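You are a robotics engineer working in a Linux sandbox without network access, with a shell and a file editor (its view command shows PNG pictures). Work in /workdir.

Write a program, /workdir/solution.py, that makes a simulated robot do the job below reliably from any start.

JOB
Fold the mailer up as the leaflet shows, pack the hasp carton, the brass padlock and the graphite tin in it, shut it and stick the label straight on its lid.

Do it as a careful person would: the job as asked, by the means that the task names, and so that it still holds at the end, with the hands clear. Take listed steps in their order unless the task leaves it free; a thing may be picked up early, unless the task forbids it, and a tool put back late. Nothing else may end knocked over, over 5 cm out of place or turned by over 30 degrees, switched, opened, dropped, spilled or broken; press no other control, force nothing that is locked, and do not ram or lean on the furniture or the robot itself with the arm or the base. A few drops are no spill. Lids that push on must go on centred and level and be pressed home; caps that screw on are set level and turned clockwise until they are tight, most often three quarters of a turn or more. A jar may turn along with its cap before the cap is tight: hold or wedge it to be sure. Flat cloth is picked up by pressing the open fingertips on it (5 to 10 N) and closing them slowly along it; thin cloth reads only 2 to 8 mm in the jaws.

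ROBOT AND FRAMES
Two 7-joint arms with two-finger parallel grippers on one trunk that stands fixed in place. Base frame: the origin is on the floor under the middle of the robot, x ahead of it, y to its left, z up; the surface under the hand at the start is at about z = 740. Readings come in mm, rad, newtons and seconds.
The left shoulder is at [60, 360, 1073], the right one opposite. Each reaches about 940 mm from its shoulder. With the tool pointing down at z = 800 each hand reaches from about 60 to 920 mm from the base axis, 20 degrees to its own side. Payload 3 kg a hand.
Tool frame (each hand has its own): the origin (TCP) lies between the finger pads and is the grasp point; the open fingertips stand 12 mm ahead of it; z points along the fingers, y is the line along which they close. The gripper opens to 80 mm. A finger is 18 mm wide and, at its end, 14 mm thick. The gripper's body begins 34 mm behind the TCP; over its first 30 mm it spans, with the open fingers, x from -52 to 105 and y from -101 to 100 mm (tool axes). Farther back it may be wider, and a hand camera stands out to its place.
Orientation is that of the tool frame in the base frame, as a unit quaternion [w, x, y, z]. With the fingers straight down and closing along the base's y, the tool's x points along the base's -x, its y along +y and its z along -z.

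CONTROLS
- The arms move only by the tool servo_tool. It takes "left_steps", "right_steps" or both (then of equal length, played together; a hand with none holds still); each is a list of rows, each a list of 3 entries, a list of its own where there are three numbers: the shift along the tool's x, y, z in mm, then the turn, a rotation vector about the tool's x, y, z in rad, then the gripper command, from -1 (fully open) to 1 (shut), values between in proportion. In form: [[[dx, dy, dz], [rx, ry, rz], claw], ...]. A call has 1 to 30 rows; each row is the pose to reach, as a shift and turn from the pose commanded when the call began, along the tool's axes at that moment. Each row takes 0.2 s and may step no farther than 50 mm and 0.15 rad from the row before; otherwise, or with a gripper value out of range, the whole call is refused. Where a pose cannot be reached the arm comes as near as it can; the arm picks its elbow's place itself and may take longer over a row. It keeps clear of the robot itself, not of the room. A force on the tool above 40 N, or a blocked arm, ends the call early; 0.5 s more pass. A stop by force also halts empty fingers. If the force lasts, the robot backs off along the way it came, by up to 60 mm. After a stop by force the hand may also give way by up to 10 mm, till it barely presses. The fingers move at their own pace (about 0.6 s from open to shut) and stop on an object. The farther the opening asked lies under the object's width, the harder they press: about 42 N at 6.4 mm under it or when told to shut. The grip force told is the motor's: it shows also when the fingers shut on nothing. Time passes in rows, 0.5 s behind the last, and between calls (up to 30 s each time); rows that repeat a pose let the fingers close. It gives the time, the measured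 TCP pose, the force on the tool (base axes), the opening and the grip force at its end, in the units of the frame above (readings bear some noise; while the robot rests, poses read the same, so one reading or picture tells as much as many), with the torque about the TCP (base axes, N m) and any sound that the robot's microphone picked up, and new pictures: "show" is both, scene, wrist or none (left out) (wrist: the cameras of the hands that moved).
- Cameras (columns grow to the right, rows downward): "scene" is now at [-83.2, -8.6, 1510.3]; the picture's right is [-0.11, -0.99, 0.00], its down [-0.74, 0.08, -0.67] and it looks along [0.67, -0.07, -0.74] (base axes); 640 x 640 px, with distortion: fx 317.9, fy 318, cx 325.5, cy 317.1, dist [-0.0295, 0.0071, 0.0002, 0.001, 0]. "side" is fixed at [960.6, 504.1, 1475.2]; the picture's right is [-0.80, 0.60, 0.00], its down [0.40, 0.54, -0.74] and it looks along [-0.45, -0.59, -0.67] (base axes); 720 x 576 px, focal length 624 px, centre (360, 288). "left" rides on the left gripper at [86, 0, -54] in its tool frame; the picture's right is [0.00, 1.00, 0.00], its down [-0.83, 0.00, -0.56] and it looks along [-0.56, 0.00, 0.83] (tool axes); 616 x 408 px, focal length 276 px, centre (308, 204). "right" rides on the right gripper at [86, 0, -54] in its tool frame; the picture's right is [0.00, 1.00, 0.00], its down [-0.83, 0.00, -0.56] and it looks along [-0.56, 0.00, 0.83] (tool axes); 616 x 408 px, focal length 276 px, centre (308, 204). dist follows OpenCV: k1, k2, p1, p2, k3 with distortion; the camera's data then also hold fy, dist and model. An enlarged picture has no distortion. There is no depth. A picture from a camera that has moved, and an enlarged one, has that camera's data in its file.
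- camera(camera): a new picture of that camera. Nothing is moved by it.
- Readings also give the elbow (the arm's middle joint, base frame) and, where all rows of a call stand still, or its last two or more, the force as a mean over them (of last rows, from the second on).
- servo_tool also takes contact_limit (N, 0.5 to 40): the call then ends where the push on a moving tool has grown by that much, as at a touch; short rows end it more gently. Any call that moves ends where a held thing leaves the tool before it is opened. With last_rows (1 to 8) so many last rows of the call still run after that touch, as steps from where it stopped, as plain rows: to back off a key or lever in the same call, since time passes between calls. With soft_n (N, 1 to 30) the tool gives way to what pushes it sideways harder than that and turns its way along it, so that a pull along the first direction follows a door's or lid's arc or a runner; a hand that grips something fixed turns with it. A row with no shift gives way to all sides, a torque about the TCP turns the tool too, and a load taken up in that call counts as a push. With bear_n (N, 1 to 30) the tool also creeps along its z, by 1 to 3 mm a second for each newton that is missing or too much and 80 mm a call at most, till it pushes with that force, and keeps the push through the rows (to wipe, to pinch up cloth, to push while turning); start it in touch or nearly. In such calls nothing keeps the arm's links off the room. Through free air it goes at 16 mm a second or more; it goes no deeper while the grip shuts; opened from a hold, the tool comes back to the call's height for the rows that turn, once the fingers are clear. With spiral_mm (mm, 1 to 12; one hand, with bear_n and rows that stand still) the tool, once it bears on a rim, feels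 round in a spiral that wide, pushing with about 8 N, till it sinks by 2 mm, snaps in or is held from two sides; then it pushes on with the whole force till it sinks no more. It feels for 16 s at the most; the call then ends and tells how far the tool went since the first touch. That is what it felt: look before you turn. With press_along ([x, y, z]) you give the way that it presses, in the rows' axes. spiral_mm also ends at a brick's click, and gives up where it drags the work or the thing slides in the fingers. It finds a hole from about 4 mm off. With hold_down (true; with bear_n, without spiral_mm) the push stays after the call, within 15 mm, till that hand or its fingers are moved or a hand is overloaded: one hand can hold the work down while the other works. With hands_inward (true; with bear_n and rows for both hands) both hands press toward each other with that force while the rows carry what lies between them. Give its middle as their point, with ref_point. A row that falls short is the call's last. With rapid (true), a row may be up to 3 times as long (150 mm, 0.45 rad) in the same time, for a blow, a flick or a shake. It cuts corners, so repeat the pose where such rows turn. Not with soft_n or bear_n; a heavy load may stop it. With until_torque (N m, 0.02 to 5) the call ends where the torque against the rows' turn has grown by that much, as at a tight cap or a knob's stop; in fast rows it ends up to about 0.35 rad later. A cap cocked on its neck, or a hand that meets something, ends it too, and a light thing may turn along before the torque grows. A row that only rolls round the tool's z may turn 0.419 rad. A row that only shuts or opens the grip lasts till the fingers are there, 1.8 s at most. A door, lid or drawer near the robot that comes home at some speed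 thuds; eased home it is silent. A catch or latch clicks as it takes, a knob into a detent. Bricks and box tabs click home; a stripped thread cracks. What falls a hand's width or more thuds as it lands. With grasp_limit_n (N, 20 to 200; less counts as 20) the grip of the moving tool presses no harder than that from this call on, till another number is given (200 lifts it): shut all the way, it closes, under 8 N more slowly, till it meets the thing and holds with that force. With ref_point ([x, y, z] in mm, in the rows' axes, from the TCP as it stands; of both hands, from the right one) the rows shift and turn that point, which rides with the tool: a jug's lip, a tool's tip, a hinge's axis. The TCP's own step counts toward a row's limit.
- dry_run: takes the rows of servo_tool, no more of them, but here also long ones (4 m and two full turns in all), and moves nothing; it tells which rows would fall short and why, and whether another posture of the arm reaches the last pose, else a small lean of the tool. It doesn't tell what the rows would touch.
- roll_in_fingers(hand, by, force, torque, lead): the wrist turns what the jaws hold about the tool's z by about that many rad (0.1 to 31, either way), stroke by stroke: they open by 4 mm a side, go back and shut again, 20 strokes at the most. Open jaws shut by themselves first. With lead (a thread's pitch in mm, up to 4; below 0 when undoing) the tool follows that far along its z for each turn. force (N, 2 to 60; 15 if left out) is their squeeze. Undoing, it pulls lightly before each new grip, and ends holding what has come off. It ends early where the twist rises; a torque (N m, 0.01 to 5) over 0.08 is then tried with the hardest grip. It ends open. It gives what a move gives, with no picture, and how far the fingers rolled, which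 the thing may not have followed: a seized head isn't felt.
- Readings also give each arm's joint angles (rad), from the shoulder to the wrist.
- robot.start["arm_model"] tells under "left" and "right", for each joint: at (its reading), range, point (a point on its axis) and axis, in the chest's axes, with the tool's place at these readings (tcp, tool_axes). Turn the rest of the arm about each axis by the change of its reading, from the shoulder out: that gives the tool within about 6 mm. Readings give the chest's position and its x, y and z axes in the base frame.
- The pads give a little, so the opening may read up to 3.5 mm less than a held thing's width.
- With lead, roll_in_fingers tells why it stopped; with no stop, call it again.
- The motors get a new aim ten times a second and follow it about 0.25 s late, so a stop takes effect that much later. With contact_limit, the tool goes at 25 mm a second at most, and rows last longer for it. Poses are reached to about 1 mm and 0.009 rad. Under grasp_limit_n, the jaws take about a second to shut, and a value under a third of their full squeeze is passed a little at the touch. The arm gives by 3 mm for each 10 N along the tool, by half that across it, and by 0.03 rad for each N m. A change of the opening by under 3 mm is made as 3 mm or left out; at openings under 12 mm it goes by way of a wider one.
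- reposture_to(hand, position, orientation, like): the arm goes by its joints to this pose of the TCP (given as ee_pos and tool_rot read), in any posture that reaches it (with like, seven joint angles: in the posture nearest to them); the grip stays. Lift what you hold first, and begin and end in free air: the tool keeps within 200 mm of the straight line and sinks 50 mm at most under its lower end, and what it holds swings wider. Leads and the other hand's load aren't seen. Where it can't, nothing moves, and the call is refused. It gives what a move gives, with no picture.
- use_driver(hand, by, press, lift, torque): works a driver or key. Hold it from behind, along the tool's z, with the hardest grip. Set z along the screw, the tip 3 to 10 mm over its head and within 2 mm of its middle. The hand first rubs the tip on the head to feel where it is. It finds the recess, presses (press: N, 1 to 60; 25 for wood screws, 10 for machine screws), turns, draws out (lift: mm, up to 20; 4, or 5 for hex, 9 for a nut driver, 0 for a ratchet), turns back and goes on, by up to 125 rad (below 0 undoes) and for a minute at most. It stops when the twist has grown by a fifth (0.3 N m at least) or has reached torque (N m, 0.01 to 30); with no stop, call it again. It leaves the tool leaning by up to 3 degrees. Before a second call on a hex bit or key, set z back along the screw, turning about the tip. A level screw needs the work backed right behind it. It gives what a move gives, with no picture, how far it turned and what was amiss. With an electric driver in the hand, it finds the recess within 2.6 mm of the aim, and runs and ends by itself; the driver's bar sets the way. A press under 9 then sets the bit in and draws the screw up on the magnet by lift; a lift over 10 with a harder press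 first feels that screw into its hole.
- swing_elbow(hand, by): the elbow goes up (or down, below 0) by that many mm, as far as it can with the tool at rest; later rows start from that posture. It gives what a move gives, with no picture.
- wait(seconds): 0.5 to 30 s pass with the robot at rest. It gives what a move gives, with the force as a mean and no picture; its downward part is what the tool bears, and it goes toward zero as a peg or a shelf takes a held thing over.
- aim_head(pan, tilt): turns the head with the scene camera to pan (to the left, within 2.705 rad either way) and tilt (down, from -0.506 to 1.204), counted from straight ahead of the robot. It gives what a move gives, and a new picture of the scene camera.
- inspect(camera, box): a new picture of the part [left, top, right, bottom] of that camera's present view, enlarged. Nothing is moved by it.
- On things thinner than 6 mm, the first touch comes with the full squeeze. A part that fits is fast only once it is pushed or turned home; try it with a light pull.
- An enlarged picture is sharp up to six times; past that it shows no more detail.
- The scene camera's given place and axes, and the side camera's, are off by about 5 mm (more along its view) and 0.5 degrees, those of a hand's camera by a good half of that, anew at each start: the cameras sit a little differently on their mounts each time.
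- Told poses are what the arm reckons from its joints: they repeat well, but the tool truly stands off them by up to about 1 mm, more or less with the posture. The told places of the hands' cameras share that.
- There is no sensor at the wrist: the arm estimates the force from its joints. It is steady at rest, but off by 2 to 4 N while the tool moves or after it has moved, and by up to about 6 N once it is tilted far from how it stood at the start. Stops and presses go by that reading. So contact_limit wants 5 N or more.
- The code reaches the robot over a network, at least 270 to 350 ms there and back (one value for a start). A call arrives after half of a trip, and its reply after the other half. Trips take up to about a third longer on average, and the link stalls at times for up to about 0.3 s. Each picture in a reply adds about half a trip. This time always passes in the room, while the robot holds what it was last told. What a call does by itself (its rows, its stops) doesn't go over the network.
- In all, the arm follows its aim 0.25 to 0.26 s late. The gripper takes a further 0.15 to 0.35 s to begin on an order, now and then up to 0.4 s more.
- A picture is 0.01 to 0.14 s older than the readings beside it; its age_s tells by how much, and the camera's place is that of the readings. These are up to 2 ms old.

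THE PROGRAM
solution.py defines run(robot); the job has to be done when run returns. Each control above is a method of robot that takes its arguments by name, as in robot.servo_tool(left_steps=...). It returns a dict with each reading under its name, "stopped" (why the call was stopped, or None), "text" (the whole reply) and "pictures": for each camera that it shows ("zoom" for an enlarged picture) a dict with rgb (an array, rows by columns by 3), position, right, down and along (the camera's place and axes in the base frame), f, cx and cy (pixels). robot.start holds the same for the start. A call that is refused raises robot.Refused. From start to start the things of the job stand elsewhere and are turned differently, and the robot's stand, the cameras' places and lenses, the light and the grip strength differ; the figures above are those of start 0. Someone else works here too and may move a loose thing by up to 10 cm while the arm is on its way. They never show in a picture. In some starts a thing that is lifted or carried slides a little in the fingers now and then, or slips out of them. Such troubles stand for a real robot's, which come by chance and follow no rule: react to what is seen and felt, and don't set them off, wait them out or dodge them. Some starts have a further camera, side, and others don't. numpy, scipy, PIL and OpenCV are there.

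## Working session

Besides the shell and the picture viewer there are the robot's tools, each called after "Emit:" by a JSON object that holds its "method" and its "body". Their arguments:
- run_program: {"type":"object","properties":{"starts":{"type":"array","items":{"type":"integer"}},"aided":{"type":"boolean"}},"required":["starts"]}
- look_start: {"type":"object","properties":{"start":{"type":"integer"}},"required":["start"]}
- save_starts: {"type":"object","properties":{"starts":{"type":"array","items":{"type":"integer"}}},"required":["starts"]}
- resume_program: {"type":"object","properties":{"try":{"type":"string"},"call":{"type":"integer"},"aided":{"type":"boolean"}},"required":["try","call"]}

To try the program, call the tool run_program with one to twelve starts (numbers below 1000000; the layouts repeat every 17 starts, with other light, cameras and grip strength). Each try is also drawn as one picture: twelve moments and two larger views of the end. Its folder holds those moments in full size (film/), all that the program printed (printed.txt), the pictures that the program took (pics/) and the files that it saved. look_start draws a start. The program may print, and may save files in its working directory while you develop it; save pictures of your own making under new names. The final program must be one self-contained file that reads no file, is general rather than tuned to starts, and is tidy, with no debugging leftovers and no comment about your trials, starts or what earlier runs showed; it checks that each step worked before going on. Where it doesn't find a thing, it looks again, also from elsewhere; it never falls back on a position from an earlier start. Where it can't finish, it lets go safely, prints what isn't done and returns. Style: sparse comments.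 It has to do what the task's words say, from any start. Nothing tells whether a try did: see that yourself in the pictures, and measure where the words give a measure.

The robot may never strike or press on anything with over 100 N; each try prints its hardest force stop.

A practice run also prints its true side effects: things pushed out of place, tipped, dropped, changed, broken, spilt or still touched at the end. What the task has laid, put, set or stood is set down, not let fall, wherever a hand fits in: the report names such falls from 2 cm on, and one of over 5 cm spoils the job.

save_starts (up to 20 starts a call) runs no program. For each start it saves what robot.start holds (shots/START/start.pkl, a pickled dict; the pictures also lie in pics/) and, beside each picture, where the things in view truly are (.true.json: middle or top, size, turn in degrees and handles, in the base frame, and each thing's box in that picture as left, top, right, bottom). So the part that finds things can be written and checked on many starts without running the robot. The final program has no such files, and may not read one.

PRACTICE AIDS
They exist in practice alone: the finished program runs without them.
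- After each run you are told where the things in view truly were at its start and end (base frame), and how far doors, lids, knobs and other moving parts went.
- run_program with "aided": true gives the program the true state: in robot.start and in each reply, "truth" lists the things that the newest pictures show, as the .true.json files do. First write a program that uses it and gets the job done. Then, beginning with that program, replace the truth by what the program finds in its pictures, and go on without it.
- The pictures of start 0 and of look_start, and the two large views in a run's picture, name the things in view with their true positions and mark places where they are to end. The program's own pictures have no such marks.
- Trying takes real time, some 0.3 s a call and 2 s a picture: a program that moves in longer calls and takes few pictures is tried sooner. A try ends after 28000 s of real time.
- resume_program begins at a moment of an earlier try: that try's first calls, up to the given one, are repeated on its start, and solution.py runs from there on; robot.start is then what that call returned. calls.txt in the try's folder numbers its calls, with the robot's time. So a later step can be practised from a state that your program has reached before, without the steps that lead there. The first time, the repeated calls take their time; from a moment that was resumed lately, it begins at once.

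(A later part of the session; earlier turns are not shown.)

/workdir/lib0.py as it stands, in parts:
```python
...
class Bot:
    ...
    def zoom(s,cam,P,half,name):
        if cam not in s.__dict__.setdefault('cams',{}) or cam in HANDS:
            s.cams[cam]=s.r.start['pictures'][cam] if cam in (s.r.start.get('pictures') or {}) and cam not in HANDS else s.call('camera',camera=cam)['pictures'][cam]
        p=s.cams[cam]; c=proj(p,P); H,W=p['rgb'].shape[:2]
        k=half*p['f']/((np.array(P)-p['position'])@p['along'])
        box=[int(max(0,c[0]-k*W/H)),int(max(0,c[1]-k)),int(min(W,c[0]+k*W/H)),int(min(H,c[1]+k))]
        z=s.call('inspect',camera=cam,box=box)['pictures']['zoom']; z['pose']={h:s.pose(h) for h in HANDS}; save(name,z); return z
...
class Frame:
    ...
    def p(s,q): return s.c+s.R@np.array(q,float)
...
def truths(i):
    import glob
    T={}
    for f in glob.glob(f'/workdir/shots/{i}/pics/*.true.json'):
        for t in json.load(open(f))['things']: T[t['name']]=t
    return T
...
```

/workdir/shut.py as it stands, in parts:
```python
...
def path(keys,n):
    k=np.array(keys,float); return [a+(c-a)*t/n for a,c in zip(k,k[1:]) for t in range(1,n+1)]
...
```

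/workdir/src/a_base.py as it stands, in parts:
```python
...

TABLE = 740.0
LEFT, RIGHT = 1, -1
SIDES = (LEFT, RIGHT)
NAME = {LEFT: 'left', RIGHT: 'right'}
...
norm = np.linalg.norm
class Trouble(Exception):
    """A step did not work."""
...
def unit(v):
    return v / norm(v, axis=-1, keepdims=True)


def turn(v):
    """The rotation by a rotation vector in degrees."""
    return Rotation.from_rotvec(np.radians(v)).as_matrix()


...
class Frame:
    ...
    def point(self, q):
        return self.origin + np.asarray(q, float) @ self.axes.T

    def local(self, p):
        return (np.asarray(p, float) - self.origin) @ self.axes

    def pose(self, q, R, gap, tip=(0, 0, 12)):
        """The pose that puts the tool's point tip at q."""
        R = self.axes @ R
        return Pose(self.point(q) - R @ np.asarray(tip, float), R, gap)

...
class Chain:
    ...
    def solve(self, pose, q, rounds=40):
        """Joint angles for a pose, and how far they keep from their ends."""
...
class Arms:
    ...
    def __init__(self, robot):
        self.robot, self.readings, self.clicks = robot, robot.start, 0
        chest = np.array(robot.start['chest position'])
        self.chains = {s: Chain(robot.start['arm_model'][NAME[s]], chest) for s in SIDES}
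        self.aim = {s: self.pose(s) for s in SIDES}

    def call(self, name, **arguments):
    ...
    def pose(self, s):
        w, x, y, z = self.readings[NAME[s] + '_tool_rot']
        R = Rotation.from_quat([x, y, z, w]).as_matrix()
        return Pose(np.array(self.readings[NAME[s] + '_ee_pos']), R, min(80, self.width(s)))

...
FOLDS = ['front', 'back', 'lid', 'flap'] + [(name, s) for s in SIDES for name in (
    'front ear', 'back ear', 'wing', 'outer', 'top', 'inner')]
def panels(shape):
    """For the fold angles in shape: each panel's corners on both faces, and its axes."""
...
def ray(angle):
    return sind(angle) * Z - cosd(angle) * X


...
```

View /workdir/tmp/a.png

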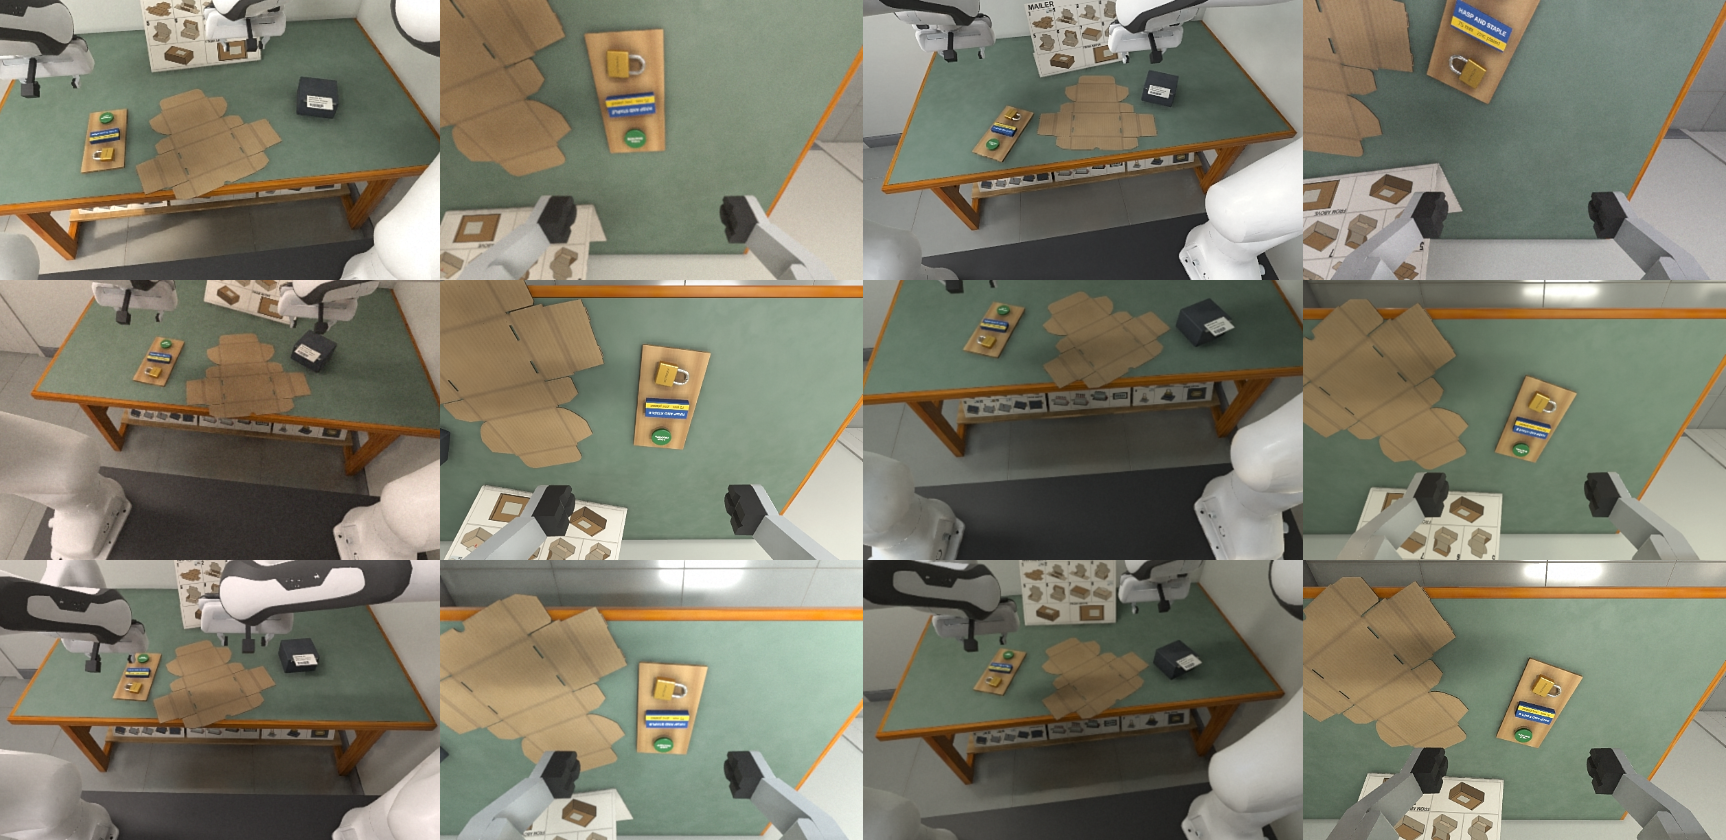

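```bash
cd /workdir; cat > src/b_eyes.py <<'E'


# ---------------------------------------------------------------- pictures

class View:
    """A picture with its camera. Colours are told as warmth and greenness, counted from the table's."""

    def __init__(self, camera, picture, eyes):
        self.camera, self.mount = camera, eyes.mounts[camera]
        self.place = np.array(picture['position'])
        self.axes = unit(np.array([picture[k] for k in ('right', 'down', 'along')])).T
        self.f, self.centre = picture['f'], np.array([picture['cx'], picture['cy']]) - 0.5
        r, g, b = cv2.split(np.log(cv2.GaussianBlur(picture['rgb'].astype(np.float32), (0, 0), 1.2) + 6))
        colours = np.dstack([r - b, g - (r + b) / 2, (r + g + b) / 3])
        if camera not in eyes.table:
            greenish = colours[(colours[..., 1] > 0.08) & (colours[..., 0] < 0.35)]
            if len(greenish) < 5000:
                raise Trouble('the table is not in view')
            eyes.table[camera] = np.median(greenish, 0) * [1, 1, 0]
        self.colours = (colours - eyes.table[camera]).astype(np.float32)

    def eye(self, mount=None):
        mount = self.mount if mount is None else mount
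        return Frame(self.place + self.axes @ mount[:3], self.axes @ turn(mount[3:]))

    def sample(self, pixels):
        return cv2.remap(self.colours, pixels.astype(np.float32), None, cv2.INTER_LINEAR, borderValue=(9, 9, 0))

    def plan(self, frame, z, half, step):
        """The colours on the plane z of a frame; rows run along its x and columns along its y."""
        a = np.arange(-half, half + step / 2, step)
        q = self.eye().local(frame.point(np.stack(np.broadcast_arrays(a[:, None], a, z), -1)))
        return self.sample(q[..., :2] / np.maximum(q[..., 2:], 1) * self.f + self.centre)

    def outline(self):
        """Where card meets table: rays, their normals towards the table, and the angle from ray to ray."""
        warm = self.colours[..., 0]
        lines = cv2.findContours(np.uint8(warm > 0.25), cv2.RETR_LIST, cv2.CHAIN_APPROX_NONE)[0]
        x, y = np.concatenate([line[::3, 0] for line in lines if len(line) > 40] + [np.zeros((1, 2), int)]).T
        smooth = cv2.GaussianBlur(warm, (0, 0), 1.5)
        out = -unit(np.c_[cv2.Sobel(smooth, -1, 1, 0)[y, x], cv2.Sobel(smooth, -1, 0, 1)[y, x]] + 1e-9)
        across = self.sample(np.c_[x, y][:, None] + out[:, None] * np.arange(-5, 5)[:, None])
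        good = is_card(across[:, 0]) & is_table(across[:, -1])
        profile = across[good, :, 0]
        part = np.clip((profile - profile[:, -1:]) / (profile[:, :1] - profile[:, -1:]), 0, 1)
        pixels = np.c_[x, y][good] + out[good] * (part.sum(1)[:, None] - 5.5)
        rays = unit(np.c_[pixels - self.centre, np.full(len(pixels), self.f)])
        normals = unit(np.cross(np.cross(rays, np.c_[out[good], np.zeros(len(rays))]), rays))
        return rays, normals, 3 / self.f


def is_table(c):
    return (np.abs(c[..., 0]) < 0.22) & (np.abs(c[..., 1] - 0.02) < 0.08)


def is_card(c):
    return (np.abs(c[..., 0] - 0.58) < 0.3) & (np.abs(c[..., 1] + 0.07) < 0.09)


def is_grey(c):
    return (np.abs(c[..., 0] - 0.05) < 0.25) & (np.abs(c[..., 1] + 0.14) < 0.07)


def blobs(mask, half, step, bridge):
    """The outlines of a plan's patches in mm, the largest first; gaps up to bridge are closed."""
    n = int(bridge / step) | 1
    mask = cv2.morphologyEx(cv2.medianBlur(np.uint8(mask), 3), cv2.MORPH_CLOSE, np.ones((n, n), np.uint8))
    lines = cv2.findContours(mask, cv2.RETR_EXTERNAL, cv2.CHAIN_APPROX_NONE)[0]
    return sorted((np.float32(line[:, 0, ::-1] * step - half) for line in lines), key=cv2.contourArea, reverse=True)


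def rectangle(points, frame):
    """The frame (x across the long sides) and the size of the least rectangle round points of a frame."""
    centre, (a, b), angle = cv2.minAreaRect(points)
    found = frame.moved([*centre, 0], angle + 90 * (a > b))
    return found.moved([0, 0, 0], 180 * (found.axes[:, 0] @ frame.axes[:, 0] < 0)), np.array(sorted((a, b)))


# ---------------------------------------------------------------- finding the mailer

def corners_of(frame, shape):
    return [frame.point(corners) for corners, _ in panels(shape)]


def silhouette(corners, eye):
    """Points along the mailer's outline: rays, outward normals, distances and their edges' two corners."""
    ends, owners, first = [], [], 0
    for i, panel in enumerate(corners):
        rays = unit(eye.local(panel))
        middle = unit(rays.sum(0))
        a = unit(np.cross(middle, Y + 0.01 * X))
        flat = rays @ np.c_[a, np.cross(middle, a)] / np.maximum(rays @ middle, 0.02)[:, None]
        hull = cv2.convexHull(np.float32(flat), clockwise=True, returnPoints=False)[:, 0] + first
        ends += zip(hull, np.roll(hull, -1))
        owners += [i] * len(hull)
        first += len(panel)
    ends, owners, points = np.array(ends), np.array(owners), eye.local(np.concatenate(corners))
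    a, b = points[ends[:, 0]], points[ends[:, 1]]
    normals = unit(np.cross(a, b))
    counts = np.ceil(norm(b - a, axis=1) / 4).astype(int)
    edge = np.repeat(np.arange(len(ends)), counts)
    along = (np.arange(len(edge)) - np.repeat(np.cumsum(counts) - counts, counts) + 0.5) / counts[edge]
    spots = a[edge] + (b - a)[edge] * along[:, None]
    outside = np.maximum.reduceat((spots + normals[edge]) @ normals.T, np.flatnonzero(np.diff(owners, prepend=-1)), 1)
    free = (outside > 0).all(1)
    return unit(spots[free]), normals[edge[free]], norm(spots[free], axis=1), ends[edge[free]]


Fit = namedtuple('Fit', 'frame shape mounts length share')
ON_TABLE = (15, 15, 0, 0, 0, 5)
IN_HAND = (8, 8, 8, 5, 4, 4)


def fit_mailer(views, frame, shape, play, loose, mount_play=(0,) * 6):
    """Fits the mailer's outline to the views.

    play, loose and mount_play tell how far the pose, the folds and the cameras may be off. Also gives the
    length of outline that matched, and its share of all that lies near.
    """
    cameras = sorted({view.camera for view in views})
    spread = np.r_[play, [loose.get(k, 0) for k in FOLDS], np.tile(mount_play, len(cameras))].astype(float)
    free = np.flatnonzero(spread)
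    outlines = [view.outline() for view in views]

    def model(x):
        full = np.zeros(len(spread))
        full[free] = x * spread[free]
        moved = Frame(frame.point(full[:3]), frame.axes @ turn(full[3:6]))
        folded = {k: shape[k] + by for k, by in zip(FOLDS, full[6:])}
        changes = dict(zip(cameras, full[6 + len(FOLDS):].reshape(-1, 6)))
        mounts = {view.camera: view.mount + changes[view.camera] for view in views}
        return moved, folded, mounts

    def misses(x, matches):
        moved, folded, mounts = model(x)
        points, found = np.concatenate(corners_of(moved, folded)), []
        for view, (rays, ends, depth) in zip(views, matches):
            q = view.eye(mounts[view.camera]).local(points)
            found.append((unit(np.cross(q[ends[:, 0]], q[ends[:, 1]])) * rays).sum(1) * depth)
        return np.concatenate(found)

    x = np.zeros(len(free))
    for scale in (12, 9, 7, 5, 4, 3, 2, 1.5, 1.2, 1, 1):
        moved, folded, mounts = model(x)
        corners, matches, gaps, lengths = corners_of(moved, folded), [], [], []
        for view, (rays, normals, pitch) in zip(views, outlines):
            spots, outward, depth, ends = silhouette(corners, view.eye(mounts[view.camera]))
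            k = (6 + 2 * scale) / np.median(depth)
            gap, i = cKDTree(np.c_[spots, k * outward]).query(np.c_[rays, k * normals])
            near = gap * depth[i] < 40
            matches.append((rays[near], ends[i[near]], depth[i[near]]))
            gaps.append((gap * depth[i])[near])
            lengths.append(pitch * depth[i[near]])
        miss, gaps, lengths = misses(x, matches), np.concatenate(gaps), np.concatenate(lengths)
        weights = lengths / 6 / (scale ** 2 + miss ** 2) / (1 + (gaps / (4 + 2 * scale)) ** 4)
        J = np.array([misses(x + 0.01 * d, matches) - miss for d in np.eye(len(x))]).T / 0.01
        x -= np.linalg.solve(J.T @ (weights[:, None] * J) + np.eye(len(x)), J.T @ (weights * miss) + x)
    length = lengths[(np.abs(miss) < 2) & (gaps < 8)].sum()
    return Fit(*model(x), length, length / (lengths[gaps < 20].sum() + 1))


def search_mailer(view, shape, near, reach, yaws):
    """The pose on the table, within reach of a place, at which the mailer's outline covers the most card."""
    step, size, eye, best = 3, 390, view.eye().origin, (-np.inf, None)
    plan = view.plan(Frame.flat(near, 0), 0, reach + size, step)
    evidence = np.float32(is_card(plan)) - is_table(plan)
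    for yaw in yaws:
        cover = np.zeros((2 * size // step + 1,) * 2, np.uint8)
        for panel in corners_of(Frame.flat(near, yaw), shape):
            cast = eye + (panel - eye) * ((eye[2] - TABLE) / (eye[2] - panel[:, 2:]))
            cv2.fillConvexPoly(cover, cv2.convexHull(np.int32((cast[:, 1::-1] - near[1::-1] + size) / step + 0.5)), 1)
        template = 2 * np.float32(cover) - cv2.dilate(cover, np.ones((11, 11), np.uint8))
        _, score, _, (column, row) = cv2.minMaxLoc(cv2.matchTemplate(evidence, template, cv2.TM_CCORR))
        best = max(best, (score, Frame.flat(near[:2] + step * np.array([row, column]) - reach, yaw)),
                   key=lambda b: b[0])
    return best[1]


# ---------------------------------------------------------------- finding the other things

def find_edge(view, y):
    """The x of the table's front edge, whose wooden rim is 11 mm wide."""
    plan = view.plan(Frame.flat((400, y), 0), 0, 300, 1)
    seam = ((plan[:-6, :, 0] > 0.8) & is_table(plan[6:])).sum(1)
    if seam.max() < 100:
        return None
    return 103 + np.flatnonzero(seam > 0.6 * seam.max()).mean() - 11


def find_label(view, near, half):
    """The frame of the label on its feeder, with x towards the feeder's body."""
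    step = 1 + (half > 200)
    plan = view.plan(near, LABEL_HEIGHT, half, step / 2)
    table = plan[is_table(plan), 2]
    if len(table) < 100:
        return None
    level = np.median(table)
    for line in blobs(is_grey(plan) & (plan[..., 2] > level + 0.15), half, step / 2, 5)[:12]:
        frame, size = rectangle(line, near)
        behind = view.plan(frame.moved(70 * X), LABEL_HEIGHT, 30, 3)
        if np.abs(size - (50, 76)).max() < 9 and np.median(behind[..., 2]) < level:
            return frame
    return None


def find_good(view, name, near, floor, half):
    """The frame of the spot to grip on one of the goods; the fingers close along its y."""
    step = 0.5 + (half > 120)
    plan = view.plan(near, floor + (16 if name == 'tin' else 10), half, step)
    warm, green = plan[..., 0], plan[..., 1]
    blue, yellow = warm < -0.55, (np.abs(warm - 2) < 1.1) & (green > 0.1 + 0.04 * warm)
    by_blue = cv2.dilate(cv2.medianBlur(np.uint8(blue), 5), np.ones((int(30 / step) | 1,) * 2, np.uint8)) > 0
    mask, wanted = {'carton': (blue | yellow & by_blue, (38, 88)), 'padlock': (yellow & ~by_blue, (37, 42)),
                    'tin': ((np.abs(warm) < 0.7) & (green > 0.2), (44, 44))}[name]
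    for line in blobs(mask, half, step, 6)[:4]:
        frame, size = rectangle(line, near)
        if np.abs(size - wanted).max() > 12:
            continue
        if name == 'padlock':
            turns = [frame.moved([0, 0, 0], a) for a in (0, 90, 180, 270)]
            return max(turns, key=lambda f: is_grey(view.plan(f.moved(32 * X), floor + 8, 13, 1)).sum())
        return frame.moved([0, 0, 0], 90)
    return None


class Eyes:
    """Takes enlarged pictures, and keeps what is known about the cameras."""

    def __init__(self, arms):
        self.arms, self.table = arms, {}
        self.mounts = {camera: np.zeros(6) for camera in ('scene', 'left', 'right')}
        self.latest = dict(arms.robot.start['pictures'])
        self.seats = {}
        for s in SIDES:
            hand, picture = arms.pose(s), self.latest[NAME[s]]
            axes = np.array([picture[k] for k in ('right', 'down', 'along')]).T
            self.seats[NAME[s]] = s, hand.R.T @ (picture['position'] - hand.p), hand.R.T @ axes

    def aim_head(self, point):
        x, y, z = point - self.latest['scene']['position']
        reply = self.arms.call('aim_head', pan=np.arctan2(y, x), tilt=min(1.2, np.arctan2(-z, np.hypot(x, y))))
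        self.latest['scene'] = reply['pictures']['scene']

    def see(self, camera, points):
        """A view enlarged about some points, or None if they lie outside the camera's picture."""
        picture = self.latest[camera]
        eye = Frame(picture['position'], np.array([picture[k] for k in ('right', 'down', 'along')]).T)
        if camera in self.seats:
            s, place, axes = self.seats[camera]
            hand = self.arms.pose(s)
            eye = Frame(hand.p + hand.R @ place, hand.R @ axes)
        q, size = eye.local(points), np.array(picture['rgb'].shape[1::-1])
        pixels = q[:, :2] / np.maximum(q[:, 2:], 1) * picture['f'] + [picture['cx'], picture['cy']]
        low, high = np.clip(pixels.min(0) - 12, 0, size), np.clip(pixels.max(0) + 12, 0, size)
        if (high - low).min() < 30:
            return None
        half = size * np.clip(((high - low) / size).max(), 0.2, 1) / 2
        middle = np.clip((low + high) / 2, half, size - half)
        box = np.r_[middle - half, middle + half].round().astype(int).tolist()
        return View(camera, self.arms.call('inspect', camera=camera, box=box)['pictures']['zoom'], self)
E
python3 - <<'E'
import re
s=open('/workdir/src/a_base.py').read()
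s=s.replace("TABLE = 740.0\n","TABLE = 740.0\nLABEL_HEIGHT = 76\n")
open('/workdir/src/a_base.py','w').write(s)
E
cat > build <<'E'
#!/bin/bash
cat src/*.py > final.py; python3 -m pyflakes final.py 2>/dev/null; awk 'length>120{print FILENAME": "FNR" too long"}' final.py
E
chmod +x build; ./build
cat > tmp/t1.py <<'E'
import sys,pickle,time; sys.path.insert(0,'/workdir')
from final import *
import lib0
class E:
    def __init__(s): s.table={}; s.mounts={c:np.zeros(6) for c in('scene','left','right')}
def undist(p):
    K=np.array([[p['f'],0,p['cx']-.5],[0,p.get('fy',p['f']),p['cy']-.5],[0,0,1]]); K2=np.array([[p['f']*1.6,0,511.5],[0,p['f']*1.6,511.5],[0,0,1]])
    m=cv2.initUndistortRectifyMap(K,np.array(p.get('dist',[0]*5),float),None,K2,(1024,1024),cv2.CV_32FC1)
    return {**p,'rgb':cv2.remap(p['rgb'],*m,cv2.INTER_CUBIC),'f':p['f']*1.6,'cx':512,'cy':512}
FLAT=dict.fromkeys(FOLDS,0.)
if __name__=='__main__':
  for i in list(range(17))+list(range(100,117)):
    S=pickle.load(open(f'shots/{i}/start.pkl','rb')); T=lib0.truths(i); e=E(); t=time.time()
    V={c:View(c,undist(S['pictures'][c]) if c=='scene' else S['pictures'][c],e) for c in e.mounts}
    F0=Frame.flat(T['mailer']['centre'],T['mailer']['yaw']+90)
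    F=search_mailer(V['scene'],FLAT,np.array([510,-80.]),270,range(-48,49,4)); t1=time.time()-t
    f=fit_mailer(list(V.values()),F,FLAT,ON_TABLE,{},(3,3,3,.3,.3,.3))
    L=find_label(V['scene'],Frame.flat((560,-380),0),300); L0=Frame.flat(T['label']['centre'],T['label']['yaw']+90)
    d=lambda A,B:'None' if A is None else f"{B.local(A.origin)[:2]} {(A.yaw-B.yaw+180)%360-180:.1f}"
    print(i,d(F,F0),'|',d(f.frame,F0),f'{f.length:.0f} {f.share:.2f}','edge',find_edge(V['scene'],F.origin[1]),'label',d(L,L0),f'{t1:.1f} {time.time()-t:.1f}')
E
python3 tmp/t1.py
```

```text
0 [10.7 -5.8] 1.0 | [ 0.  -0.9] 0.1 2760 0.96 edge 350.5 label [8.8 3.1] -0.1 0.3 0.6
1 [ 6.6 -5. ] 1.0 | [-2.6 -1.4] 0.2 3084 0.95 edge 395.5 label [ 8.3 -4.7] -0.0 0.2 0.6
2 [-4.4 -1. ] -2.0 | [0.4 0.7] -0.1 3367 0.96 edge 336.5 label None 0.2 0.5
3 [ 9.2 10.8] -1.0 | [0.4 0.9] 0.3 2895 0.94 edge 346.5 label None 0.2 0.5
4 [-4.6 13.4] -1.0 | [0.3 3. ] -0.1 3020 0.93 edge None label [-5.2 16.9] 0.9 0.2 0.5
5 [-4.5 -8.8] 1.0 | [-1.5 -3.8] 0.5 3120 0.98 edge 336.0 label [-1.8 -9. ] 0.6 0.2 0.5
6 [18.5 -7.5] -2.0 | [-1.9 -1.3] -0.3 3036 0.94 edge 405.5 label [17.5 -4.1] -0.3 0.2 0.6
7 [-1.6 -8.4] 2.0 | [-1.3 -1.1] 0.2 3329 0.95 edge 385.5 label [ 1.1 -7.4] 1.4 0.2 0.5
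8 [-0.6  2.2] 0.0 | [-1.4  1. ] -0.3 3028 0.97 edge 339.0 label [-0.1  1.1] 0.7 0.2 0.5
9 [1.  8.9] 0.0 | [0.1 1.5] 0.2 3046 0.95 edge 345.0 label [-6.2  7.4] -1.4 0.2 0.5
10 [ 8.2 -8. ] -1.0 | [ 2.8 -3.5] 0.2 3001 0.95 edge None label None 0.2 0.5
11 [3.6 6.9] -1.0 | [-1.3  1.4] 0.5 3010 0.94 edge 392.0 label [5.6 5.6] 1.3 0.2 0.5
12 [-2.9  5.2] -3.0 | [ 1.1 -0.8] -0.5 2794 0.95 edge 291.5 label [-9.   6.5] -1.2 0.2 0.5
13 [-3.6 12. ] 0.0 | [-3.3  0.5] 0.3 3000 0.96 edge None label [-13.    1.6] 0.3 0.2 0.5
14 [ 5.6 -2.3] -1.0 | [ 1.1 -2.3] 0.2 3039 0.96 edge None label None 0.2 0.5
15 [ 1.7 -3.8] 2.0 | [1.7 2.2] -0.2 3585 0.86 edge 345.0 label [0.9 7.2] 1.0 0.2 0.5
16 [-23.6  10.8] -1.0 | [-3.2 -0.2] -0.2 2724 0.96 edge None label [-28.1   0.7] 1.0 0.2 0.5
100 [-3.4  7.5] -2.0 | [0.3 2.4] -0.4 3598 0.92 edge 336.5 label [-7.9  0.3] 0.5 0.2 0.5
101 [-12.7   3. ] -1.0 | [-4.3 -0.6] -0.5 3075 0.96 edge 430.0 label [-14.4  -8.3] 0.1 0.2 0.5
102 [ -4.6 -13.2] 1.0 | [-2.7 -0.5] -0.1 2453 0.97 edge 341.0 label [  5.8 -12.7] -0.3 0.2 0.5
103 [11.7 -0.6] 1.0 | [-0.5  1.5] 0.5 2912 0.93 edge None label [ 9.7 -0.9] -0.4 0.2 0.5
104 [5.8 2.7] 2.0 | [-1.1  1.7] 0.2 2904 0.93 edge 342.5 label None 0.2 0.5
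105 [0.1 5. ] -1.0 | [-2.9  0. ] 0.3 2992 0.94 edge 339.0 label None 0.2 0.5
106 [-5.8 -4.1] -1.0 | [-3.   0.2] -0.1 2819 0.95 edge 385.0 label [-7.5 -3.6] -0.3 0.2 0.5
107 [5.5 9.7] 1.0 | [-2.   2.7] 0.5 3036 0.97 edge 344.0 label [1.4 9.2] 1.1 0.2 0.5
108 [ 5.2 -8.6] -2.0 | [-1.  -1.1] -0.4 2741 0.94 edge None label [ 4.3 -8.2] -0.3 0.2 0.5
109 [-9.6  2.4] -2.0 | [-0.8  0. ] 0.1 3323 0.94 edge 381.3333333333333 label [-12.6  -7.7] -0.2 0.2 0.5
110 [-10.    1.1] 0.0 | [-2.  -1.9] -0.3 2997 0.96 edge None label [-11.6  -1.7] -0.0 0.2 0.5
111 [ 9.5 12. ] 0.0 | [2.8 1.9] 0.4 2856 0.94 edge 352.5 label [ 7.1 14.1] 0.2 0.2 0.5
112 [ 2.9 -5. ] -1.0 | [ 1.3 -0.3] 0.2 2965 0.96 edge None label None 0.2 0.5
113 [3.6 6.9] -1.0 | [0.4 2.4] 0.2 3073 0.96 edge 395.0 label [-1.3  5.6] -1.3 0.2 0.5
114 [-10.2 -12.5] 1.0 | [2.3 2.1] -0.0 2768 0.94 edge 281.0 label [-11.2   0.6] 0.0 0.2 0.5
115 [-16.6   8.6] 0.0 | [0.2 1.4] 0.4 3346 0.97 edge 378.0 label [-17.7  -5. ] 1.3 0.2 0.5
116 [6.3 0.6] -1.0 | [-2.5  1.2] 0.3 2616 0.96 edge 342.5 label [ 3.7 -1.9] -1.4 0.2 0.5
```

```bash
cd /workdir; cat > tmp/t2.py <<'E'
import sys; sys.path.insert(0,'/workdir/tmp')
from t1 import *
np.set_printoptions(precision=2,suppress=True,linewidth=200)
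EDGE=[347,391,332,343,389,332,401,382,336,341,445,390,285,382,341,339,419]
ims=[]
for i in (2,3,10,14,104,105,112,4,13,16):
    S=pickle.load(open(f'shots/{i}/start.pkl','rb')); T=lib0.truths(i); e=E()
    V=View('scene',undist(S['pictures']['scene']),e); L0=Frame.flat(T['label']['centre'],T['label']['yaw']+90)
    p=V.plan(L0,76,70,1); tb=V.plan(L0,76,300,2); lv=np.median(tb[is_table(tb),2])
    print(i,'label',np.median(p[55:85,45:95].reshape(-1,3),0)-[0,0,lv],'feeder',np.median(p[115:,45:95].reshape(-1,3),0)-[0,0,lv],e.table['scene'],lv)
    g=lambda a,lo,hi:np.uint8(np.clip((a-lo)/(hi-lo),0,1)*255)
    ims.append(np.vstack([g(p[...,2],lv-1,lv+1.5),np.uint8(is_grey(p))*255,np.uint8(p[...,2]>lv+.15)*255]))
    q=V.plan(Frame.flat((EDGE[i%17],250),0),0,30,3); print('   edge warm',q[:,10,0][4:19],'\n   green',q[:,10,1][4:19])
cv2.imwrite('tmp/a.png',np.hstack(ims))
E
python3 tmp/t2.py
```

```text
2 label [ 0.06 -0.11  0.6 ] feeder [-0.08 -0.12 -0.46] [0.06 0.15 0.  ] 4.511367
   edge warm [0.18 0.39 0.77 1.09 1.25 1.48 1.47 1.29 1.23 1.22 1.07 0.75 0.38 0.15 0.04] 
   green [-0.12 -0.11 -0.08 -0.02  0.02  0.1   0.12  0.07  0.06  0.06  0.03 -0.01 -0.03 -0.02 -0.  ]
3 label [ 0.05 -0.11  0.73] feeder [-0.08 -0.12 -0.34] [0.   0.14 0.  ] 4.51438
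   edge warm [0.28 0.66 1.   1.17 1.28 1.42 1.4  1.34 1.4  1.4  1.15 0.65 0.24 0.07 0.02] 
   green [-0.12 -0.09 -0.06 -0.03  0.03  0.09  0.09  0.08  0.11  0.1   0.03 -0.04 -0.04 -0.02 -0.01]
10 label [ 0.05 -0.12  0.65] feeder [-0.08 -0.12 -0.35] [-0.01  0.15  0.  ] 4.3405876
   edge warm [0.64 1.09 1.47 1.66 1.75 1.77 1.58 1.37 1.27 1.18 0.95 0.63 0.31 0.12 0.03] 
   green [-0.09 -0.    0.11  0.17  0.21  0.23  0.17  0.1   0.07  0.03 -0.02 -0.05 -0.06 -0.03 -0.01]
14 label [ 0.05 -0.11  0.64] feeder [-0.08 -0.12 -0.43] [0.02 0.13 0.  ] 4.514529
   edge warm [0.75 0.97 1.14 1.28 1.4  1.41 1.34 1.3  1.26 1.11 0.8  0.46 0.21 0.08 0.03] 
   green [-0.05 -0.03 -0.01  0.03  0.08  0.1   0.09  0.08  0.07  0.04 -0.01 -0.03 -0.02 -0.01 -0.  ]
104 label [ 0.03 -0.1   0.57] feeder [-0.11 -0.11 -0.41] [0.06 0.16 0.  ] 4.4781218
   edge warm [0.18 0.31 0.52 0.86 1.22 1.38 1.47 1.59 1.55 1.49 1.45 1.34 1.01 0.56 0.26] 
   green [-0.11 -0.11 -0.11 -0.07 -0.    0.04  0.08  0.14  0.14  0.14  0.13  0.09  0.03 -0.02 -0.02]
105 label [ 0.07 -0.11  0.69] feeder [-0.07 -0.12 -0.4 ] [0.07 0.13 0.  ] 4.474225
   edge warm [ 1.23  1.34  1.52  1.47  1.39  1.42  1.37  1.14  0.74  0.31  0.09  0.01 -0.   -0.01 -0.  ] 
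   green [ 0.02  0.05  0.11  0.11  0.1   0.12  0.1   0.04 -0.01 -0.02 -0.01  0.    0.    0.    0.  ]
112 label [ 0.05 -0.12  0.67] feeder [-0.09 -0.13 -0.37] [0.05 0.15 0.  ] 4.2940903
   edge warm [ 1.42  1.69  1.77  1.64  1.43  1.28  1.18  1.03  0.8   0.51  0.27  0.11  0.03 -0.   -0.01] 
   green [ 0.08  0.19  0.23  0.2   0.13  0.08  0.06  0.02 -0.02 -0.04 -0.04 -0.03 -0.02 -0.01 -0.  ]
4 label [ 0.05 -0.11  0.62] feeder [-0.08 -0.12 -0.39] [-0.01  0.15  0.  ] 4.6552
   edge warm [0.48 0.82 1.21 1.51 1.62 1.57 1.49 1.42 1.36 1.21 0.92 0.55 0.25 0.1  0.03] 
   green [-0.11 -0.05  0.05  0.15  0.19  0.17  0.14  0.12  0.1   0.07  0.02 -0.02 -0.03 -0.03 -0.01]
13 label [ 0.06 -0.11  0.69] feeder [-0.09 -0.13 -0.33] [0.13 0.12 0.  ] 4.4955053
   edge warm [0.39 0.71 1.08 1.35 1.53 1.63 1.6  1.53 1.47 1.35 1.06 0.67 0.34 0.15 0.04] 
   green [-0.12 -0.08 -0.01  0.06  0.12  0.16  0.15  0.13  0.12  0.09  0.02 -0.03 -0.04 -0.02 -0.  ]
16 label [ 0.02 -0.12  0.03] feeder [-0.1  -0.12 -0.47] [0.04 0.14 0.  ] 4.498966
   edge warm [0.49 0.88 1.23 1.43 1.54 1.5  1.32 1.23 1.17 1.07 0.84 0.54 0.28 0.12 0.04] 
   green [-0.09 -0.04  0.04  0.1   0.14  0.14  0.09  0.06  0.06  0.04 -0.   -0.03 -0.04 -0.02 -0.01]
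```

View /workdir/tmp/a.png

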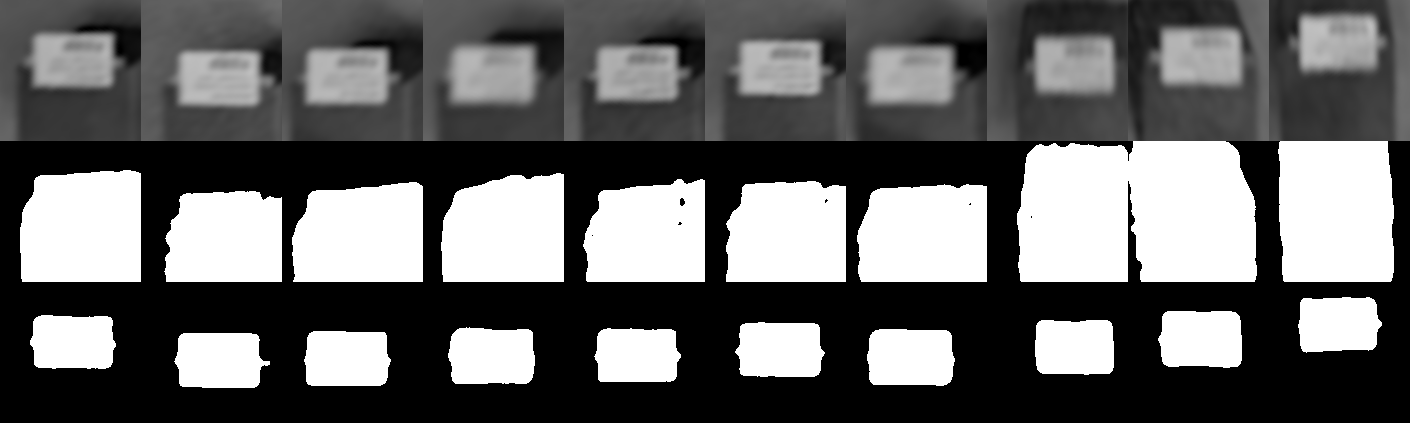

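```bash
cd /workdir; python3 - <<'E'
s=open('src/b_eyes.py').read()
s=s.replace('''    n = int(bridge / step) | 1
    mask = cv2.morphologyEx(cv2.medianBlur(np.uint8(mask), 3), cv2.MORPH_CLOSE, np.ones((n, n), np.uint8))
''','''    disc = cv2.getStructuringElement(cv2.MORPH_ELLIPSE, (int(bridge / step) | 1,) * 2)
    mask = cv2.morphologyEx(cv2.morphologyEx(cv2.medianBlur(np.uint8(mask), 3), cv2.MORPH_CLOSE, disc),
                            cv2.MORPH_OPEN, disc)
''').replace('the largest first; gaps up to bridge are closed.','the largest first, without gaps and spurs under bridge.')
s=s.replace('''((plan[:-6, :, 0] > 0.8) & is_table(plan[6:])).sum(1)''','''((plan[:-12, :, 0] > 0.8) & is_table(plan[12:])).sum(1)''').replace("103 + np.flatnonzero(seam > 0.6 * seam.max()).mean() - 11","106 + np.flatnonzero(seam > 0.6 * seam.max()).mean() - 15").replace("whose wooden rim is 11 mm wide","whose wooden rim is 15 mm wide")
s=s.replace("level + 0.15), half, step / 2, 5)","level + 0.25), half, step / 2, 9)")
open('src/b_eyes.py','w').write(s)
E
./build; cat > tmp/t2.py <<'E'
import sys; sys.path.insert(0,'/workdir/tmp')
from t1 import *
np.set_printoptions(precision=1,suppress=True,linewidth=200)
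EDGE=[347,391,332,343,389,332,401,382,336,341,445,390,285,382,341,339,419]
d=lambda A,B,m=360:'None' if A is None else f"{B.local(A.origin)[:2]} {(A.yaw-B.yaw+m/2)%m-m/2:.0f}"
for i in list(range(17))+list(range(100,117)):
    S=pickle.load(open(f'shots/{i}/start.pkl','rb')); T=lib0.truths(i); e=E()
    V={c:View(c,undist(S['pictures'][c]) if c=='scene' else S['pictures'][c],e) for c in e.mounts}
    F=search_mailer(V['scene'],FLAT,np.array([510,-80.]),270,range(-48,49,4))
    f=fit_mailer(list(V.values()),F,FLAT,ON_TABLE,{},(3,3,3,.3,.3,.3))
    for c in V: V[c].mount=f.mounts[c]
    L=find_label(V['scene'],Frame.flat((560,-380),0),300); L0=Frame.flat(T['label']['centre'],T['label']['yaw']+90)
    ed=find_edge(V['scene'],F.origin[1]); o=[]
    for c in('scene','left'):
      for n,k,m in(('carton','hasp carton',180),('padlock','brass padlock',360),('tin','graphite tin',1)):
        G0=Frame.flat(T[k]['centre'],T[k]['yaw']+90*(n=='padlock'))
        o.append(d(find_good(V[c],n,Frame.flat((570,230),0),9,260),G0,m))
    print(i,'edge',ed and round(ed-EDGE[i%17]),'label',d(L,L0),'|',*o)
E
python3 tmp/t2.py
```

```text
0 edge -10 label [-0. -0.] 0 | None None [ 3.9 -3.2] 0 None [-16.9  -1.6] 3 None
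1 edge -7 label [-2.9 -2.6] -0 | None None [ 7.  -6.3] 0 None [-17.6   0.7] 1 None
2 edge 4 label [-2.5  1.9] -0 | None None None [-0.   1.5] 1 None [-0.4  0.9] -0
3 edge -8 label None | None None [ 3.4 -3.6] 0 [1.  2.1] -0 None [-0.7 -1. ] 0
4 edge -1 label [-1.   2.9] 0 | None None None [-0.7  2.4] -1 [-11.6  -2.4] -0 [-3.3 -0.7] 0
5 edge 3 label [ 0. -4.] 1 | None None [ 6.1 -7.1] 0 None [-18.8  -0.5] -2 [ 3.9 -6.3] 0
6 edge -16 label [-0.4 -2.4] 0 | None None None [ 1.8 -7.2] -0 [-17.4  -1.5] 1 None
7 edge 3 label [-1.5 -2. ] 0 | None None [-6.6  4.7] -0 [-2.6  0.9] 0 None None
8 edge 0 label [-1.9 -0.5] 1 | None None [ 1.9 -6.5] 0 [ 1.  -3.5] -0 [-14.    0.8] 1 None
9 edge -4 label [-1.   1.6] -0 | None [-14.9  -4.6] 5 [ 1.  -3.3] -0 None [-13.3  -1. ] 2 [-1.7 -0.6] -0
10 edge -4 label [ 2.9 -2.6] -1 | None None None None None [ 3.  -1.4] -0
11 edge -5 label [0.1 1.8] 1 | None None None None None [-1.6 -3.2] -0
12 edge 2 label [-0.4 -0.1] -1 | None None None None None None
13 edge 2 label [-2.8 -2.4] 0 | None None None None [-15.2   0.6] -1 [ 1.9 -7.1] 0
14 edge -3 label [-0.1 -3. ] 1 | None None None [ 2.6 -1.8] -6 None None
15 edge 0 label [0.7 3.8] -0 | None None None [2.3 0.8] 0 None [2.2 0.5] -0
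16 edge 16 label [-3.   0.2] 2 | None None None [ 0.5 -6.4] -7 [-14.5   3.2] -3 [-3.6 -7.8] -0
100 edge -2 label [-1.3  1.5] 1 | None None None None None None
101 edge 14 label [-2.6 -3.5] 1 | None None [ 0.5 -9.7] 0 None [-16.6   4.1] 1 [ 1. -9.] -0
102 edge -13 label [-3.3 -2.1] -0 | None None None [4.  1.2] 0 [-17.8   1.3] 3 [ 1.7 -4.2] 0
103 edge -6 label [-0.3  1.1] -0 | None None None None None None
104 edge 2 label [-2.8  0.6] 0 | None None [-1.   6.5] -0 [-1.4  3.3] 0 [-14.3  -3.4] 2 None
105 edge -10 label [-4.7  2.4] -0 | None None [ 2.8 -8.4] 0 [ 1.6 -6.7] -9 None [ 1.1 -4.1] 0
106 edge -5 label [-4.3 -0.3] -0 | None None [ 0.8 -6.9] -0 [ 0.2 -7. ] 0 [-12.4   0.6] -1 None
107 edge 2 label [-3.4  1. ] 2 | None None [-0.6 -7.7] 0 None [-12.5   1.6] -1 None
108 edge -14 label [-2.  -1.9] -0 | None None None None [-16.7  -0.6] -2 None
109 edge 3 label [-1.2 -1.8] 1 | None None [-4.4  4.3] -0 [0.3 1.6] -0 [-14.4   3.1] -2 None
110 edge 0 label [-0.6 -2. ] 1 | None None None [ 3.2 -2.7] 0 [-17.1   0.4] -2 [ 4.1 -4.9] -0
111 edge -1 label [2.1 1.6] 0 | None None None None None None
112 edge -7 label [0.9 0.2] -0 | None None None None [-15.2  -3. ] -1 [ 2.2 -4.5] -0
113 edge -3 label [-1.6  2.1] -0 | None None None None None [-1.1 -1.6] 0
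114 edge 4 label [4.7 3. ] 0 | None None None [ 2.1 -4. ] -6 None None
115 edge 4 label [-0.8  0.8] 0 | None None [ 2.3 -4.6] -0 [-0.2 -2.6] 9 [-13.4  -1.3] -1 None
116 edge -7 label [-3.   0.8] -1 | None None [ 0.6 -8.2] 0 None None [ 0.2 -2.2] -0
```

```bash
cd /workdir; cat > tmp/t3.py <<'E'
import sys; sys.path.insert(0,'/workdir/tmp')
from t1 import *
np.set_printoptions(precision=2,suppress=True,linewidth=200)
ims=[]; P=[]
for i in (0,2,10,12,14,100,103,111):
    S=pickle.load(open(f'shots/{i}/start.pkl','rb')); T=lib0.truths(i); e=E()
    V=View('left',S['pictures']['left'],e); L0=Frame.flat(T['hasp carton']['centre'],T['hasp carton']['yaw']-3)
    p=V.plan(L0,22,115,1)[55:-55]
    keep=V.colours; V.colours=np.float32(S['pictures']['left']['rgb']); rgb=V.plan(L0,22,115,1)[55:-55]
    g=lambda a,lo,hi:cv2.applyColorMap(np.uint8(np.clip((a-lo)/(hi-lo),0,1)*255),cv2.COLORMAP_TURBO)
    ims.append(np.vstack([np.uint8(rgb[...,::-1]),g(p[...,0],-1.5,2.5),g(p[...,1],-.3,.9)])); P.append(p.reshape(-1,3))
P=np.concatenate(P); H=np.histogram2d(P[:,1],P[:,0],(300,920),((-.4,.8),(-1.8,2.8)))[0]
H=cv2.applyColorMap(np.uint8(np.clip(np.log1p(H[::-1])*90,0,255)),cv2.COLORMAP_INFERNO)
for w in np.arange(-1.5,2.8,.5): x=int((w+1.8)*200); cv2.line(H,(x,0),(x,299),(90,90,90)); cv2.putText(H,f'{w}',(x,295),0,.4,(255,255,255))
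for w in np.arange(-.2,.8,.2): y=int((.8-w)*250); cv2.line(H,(0,y),(919,y),(90,90,90)); cv2.putText(H,f'{w:.1f}',(0,y),0,.4,(255,255,255))
A=np.hstack(ims); cv2.imwrite('tmp/a.png',np.vstack([A,cv2.resize(H,(A.shape[1],500))]))
E
python3 tmp/t3.py
```

```text
(no output)
```

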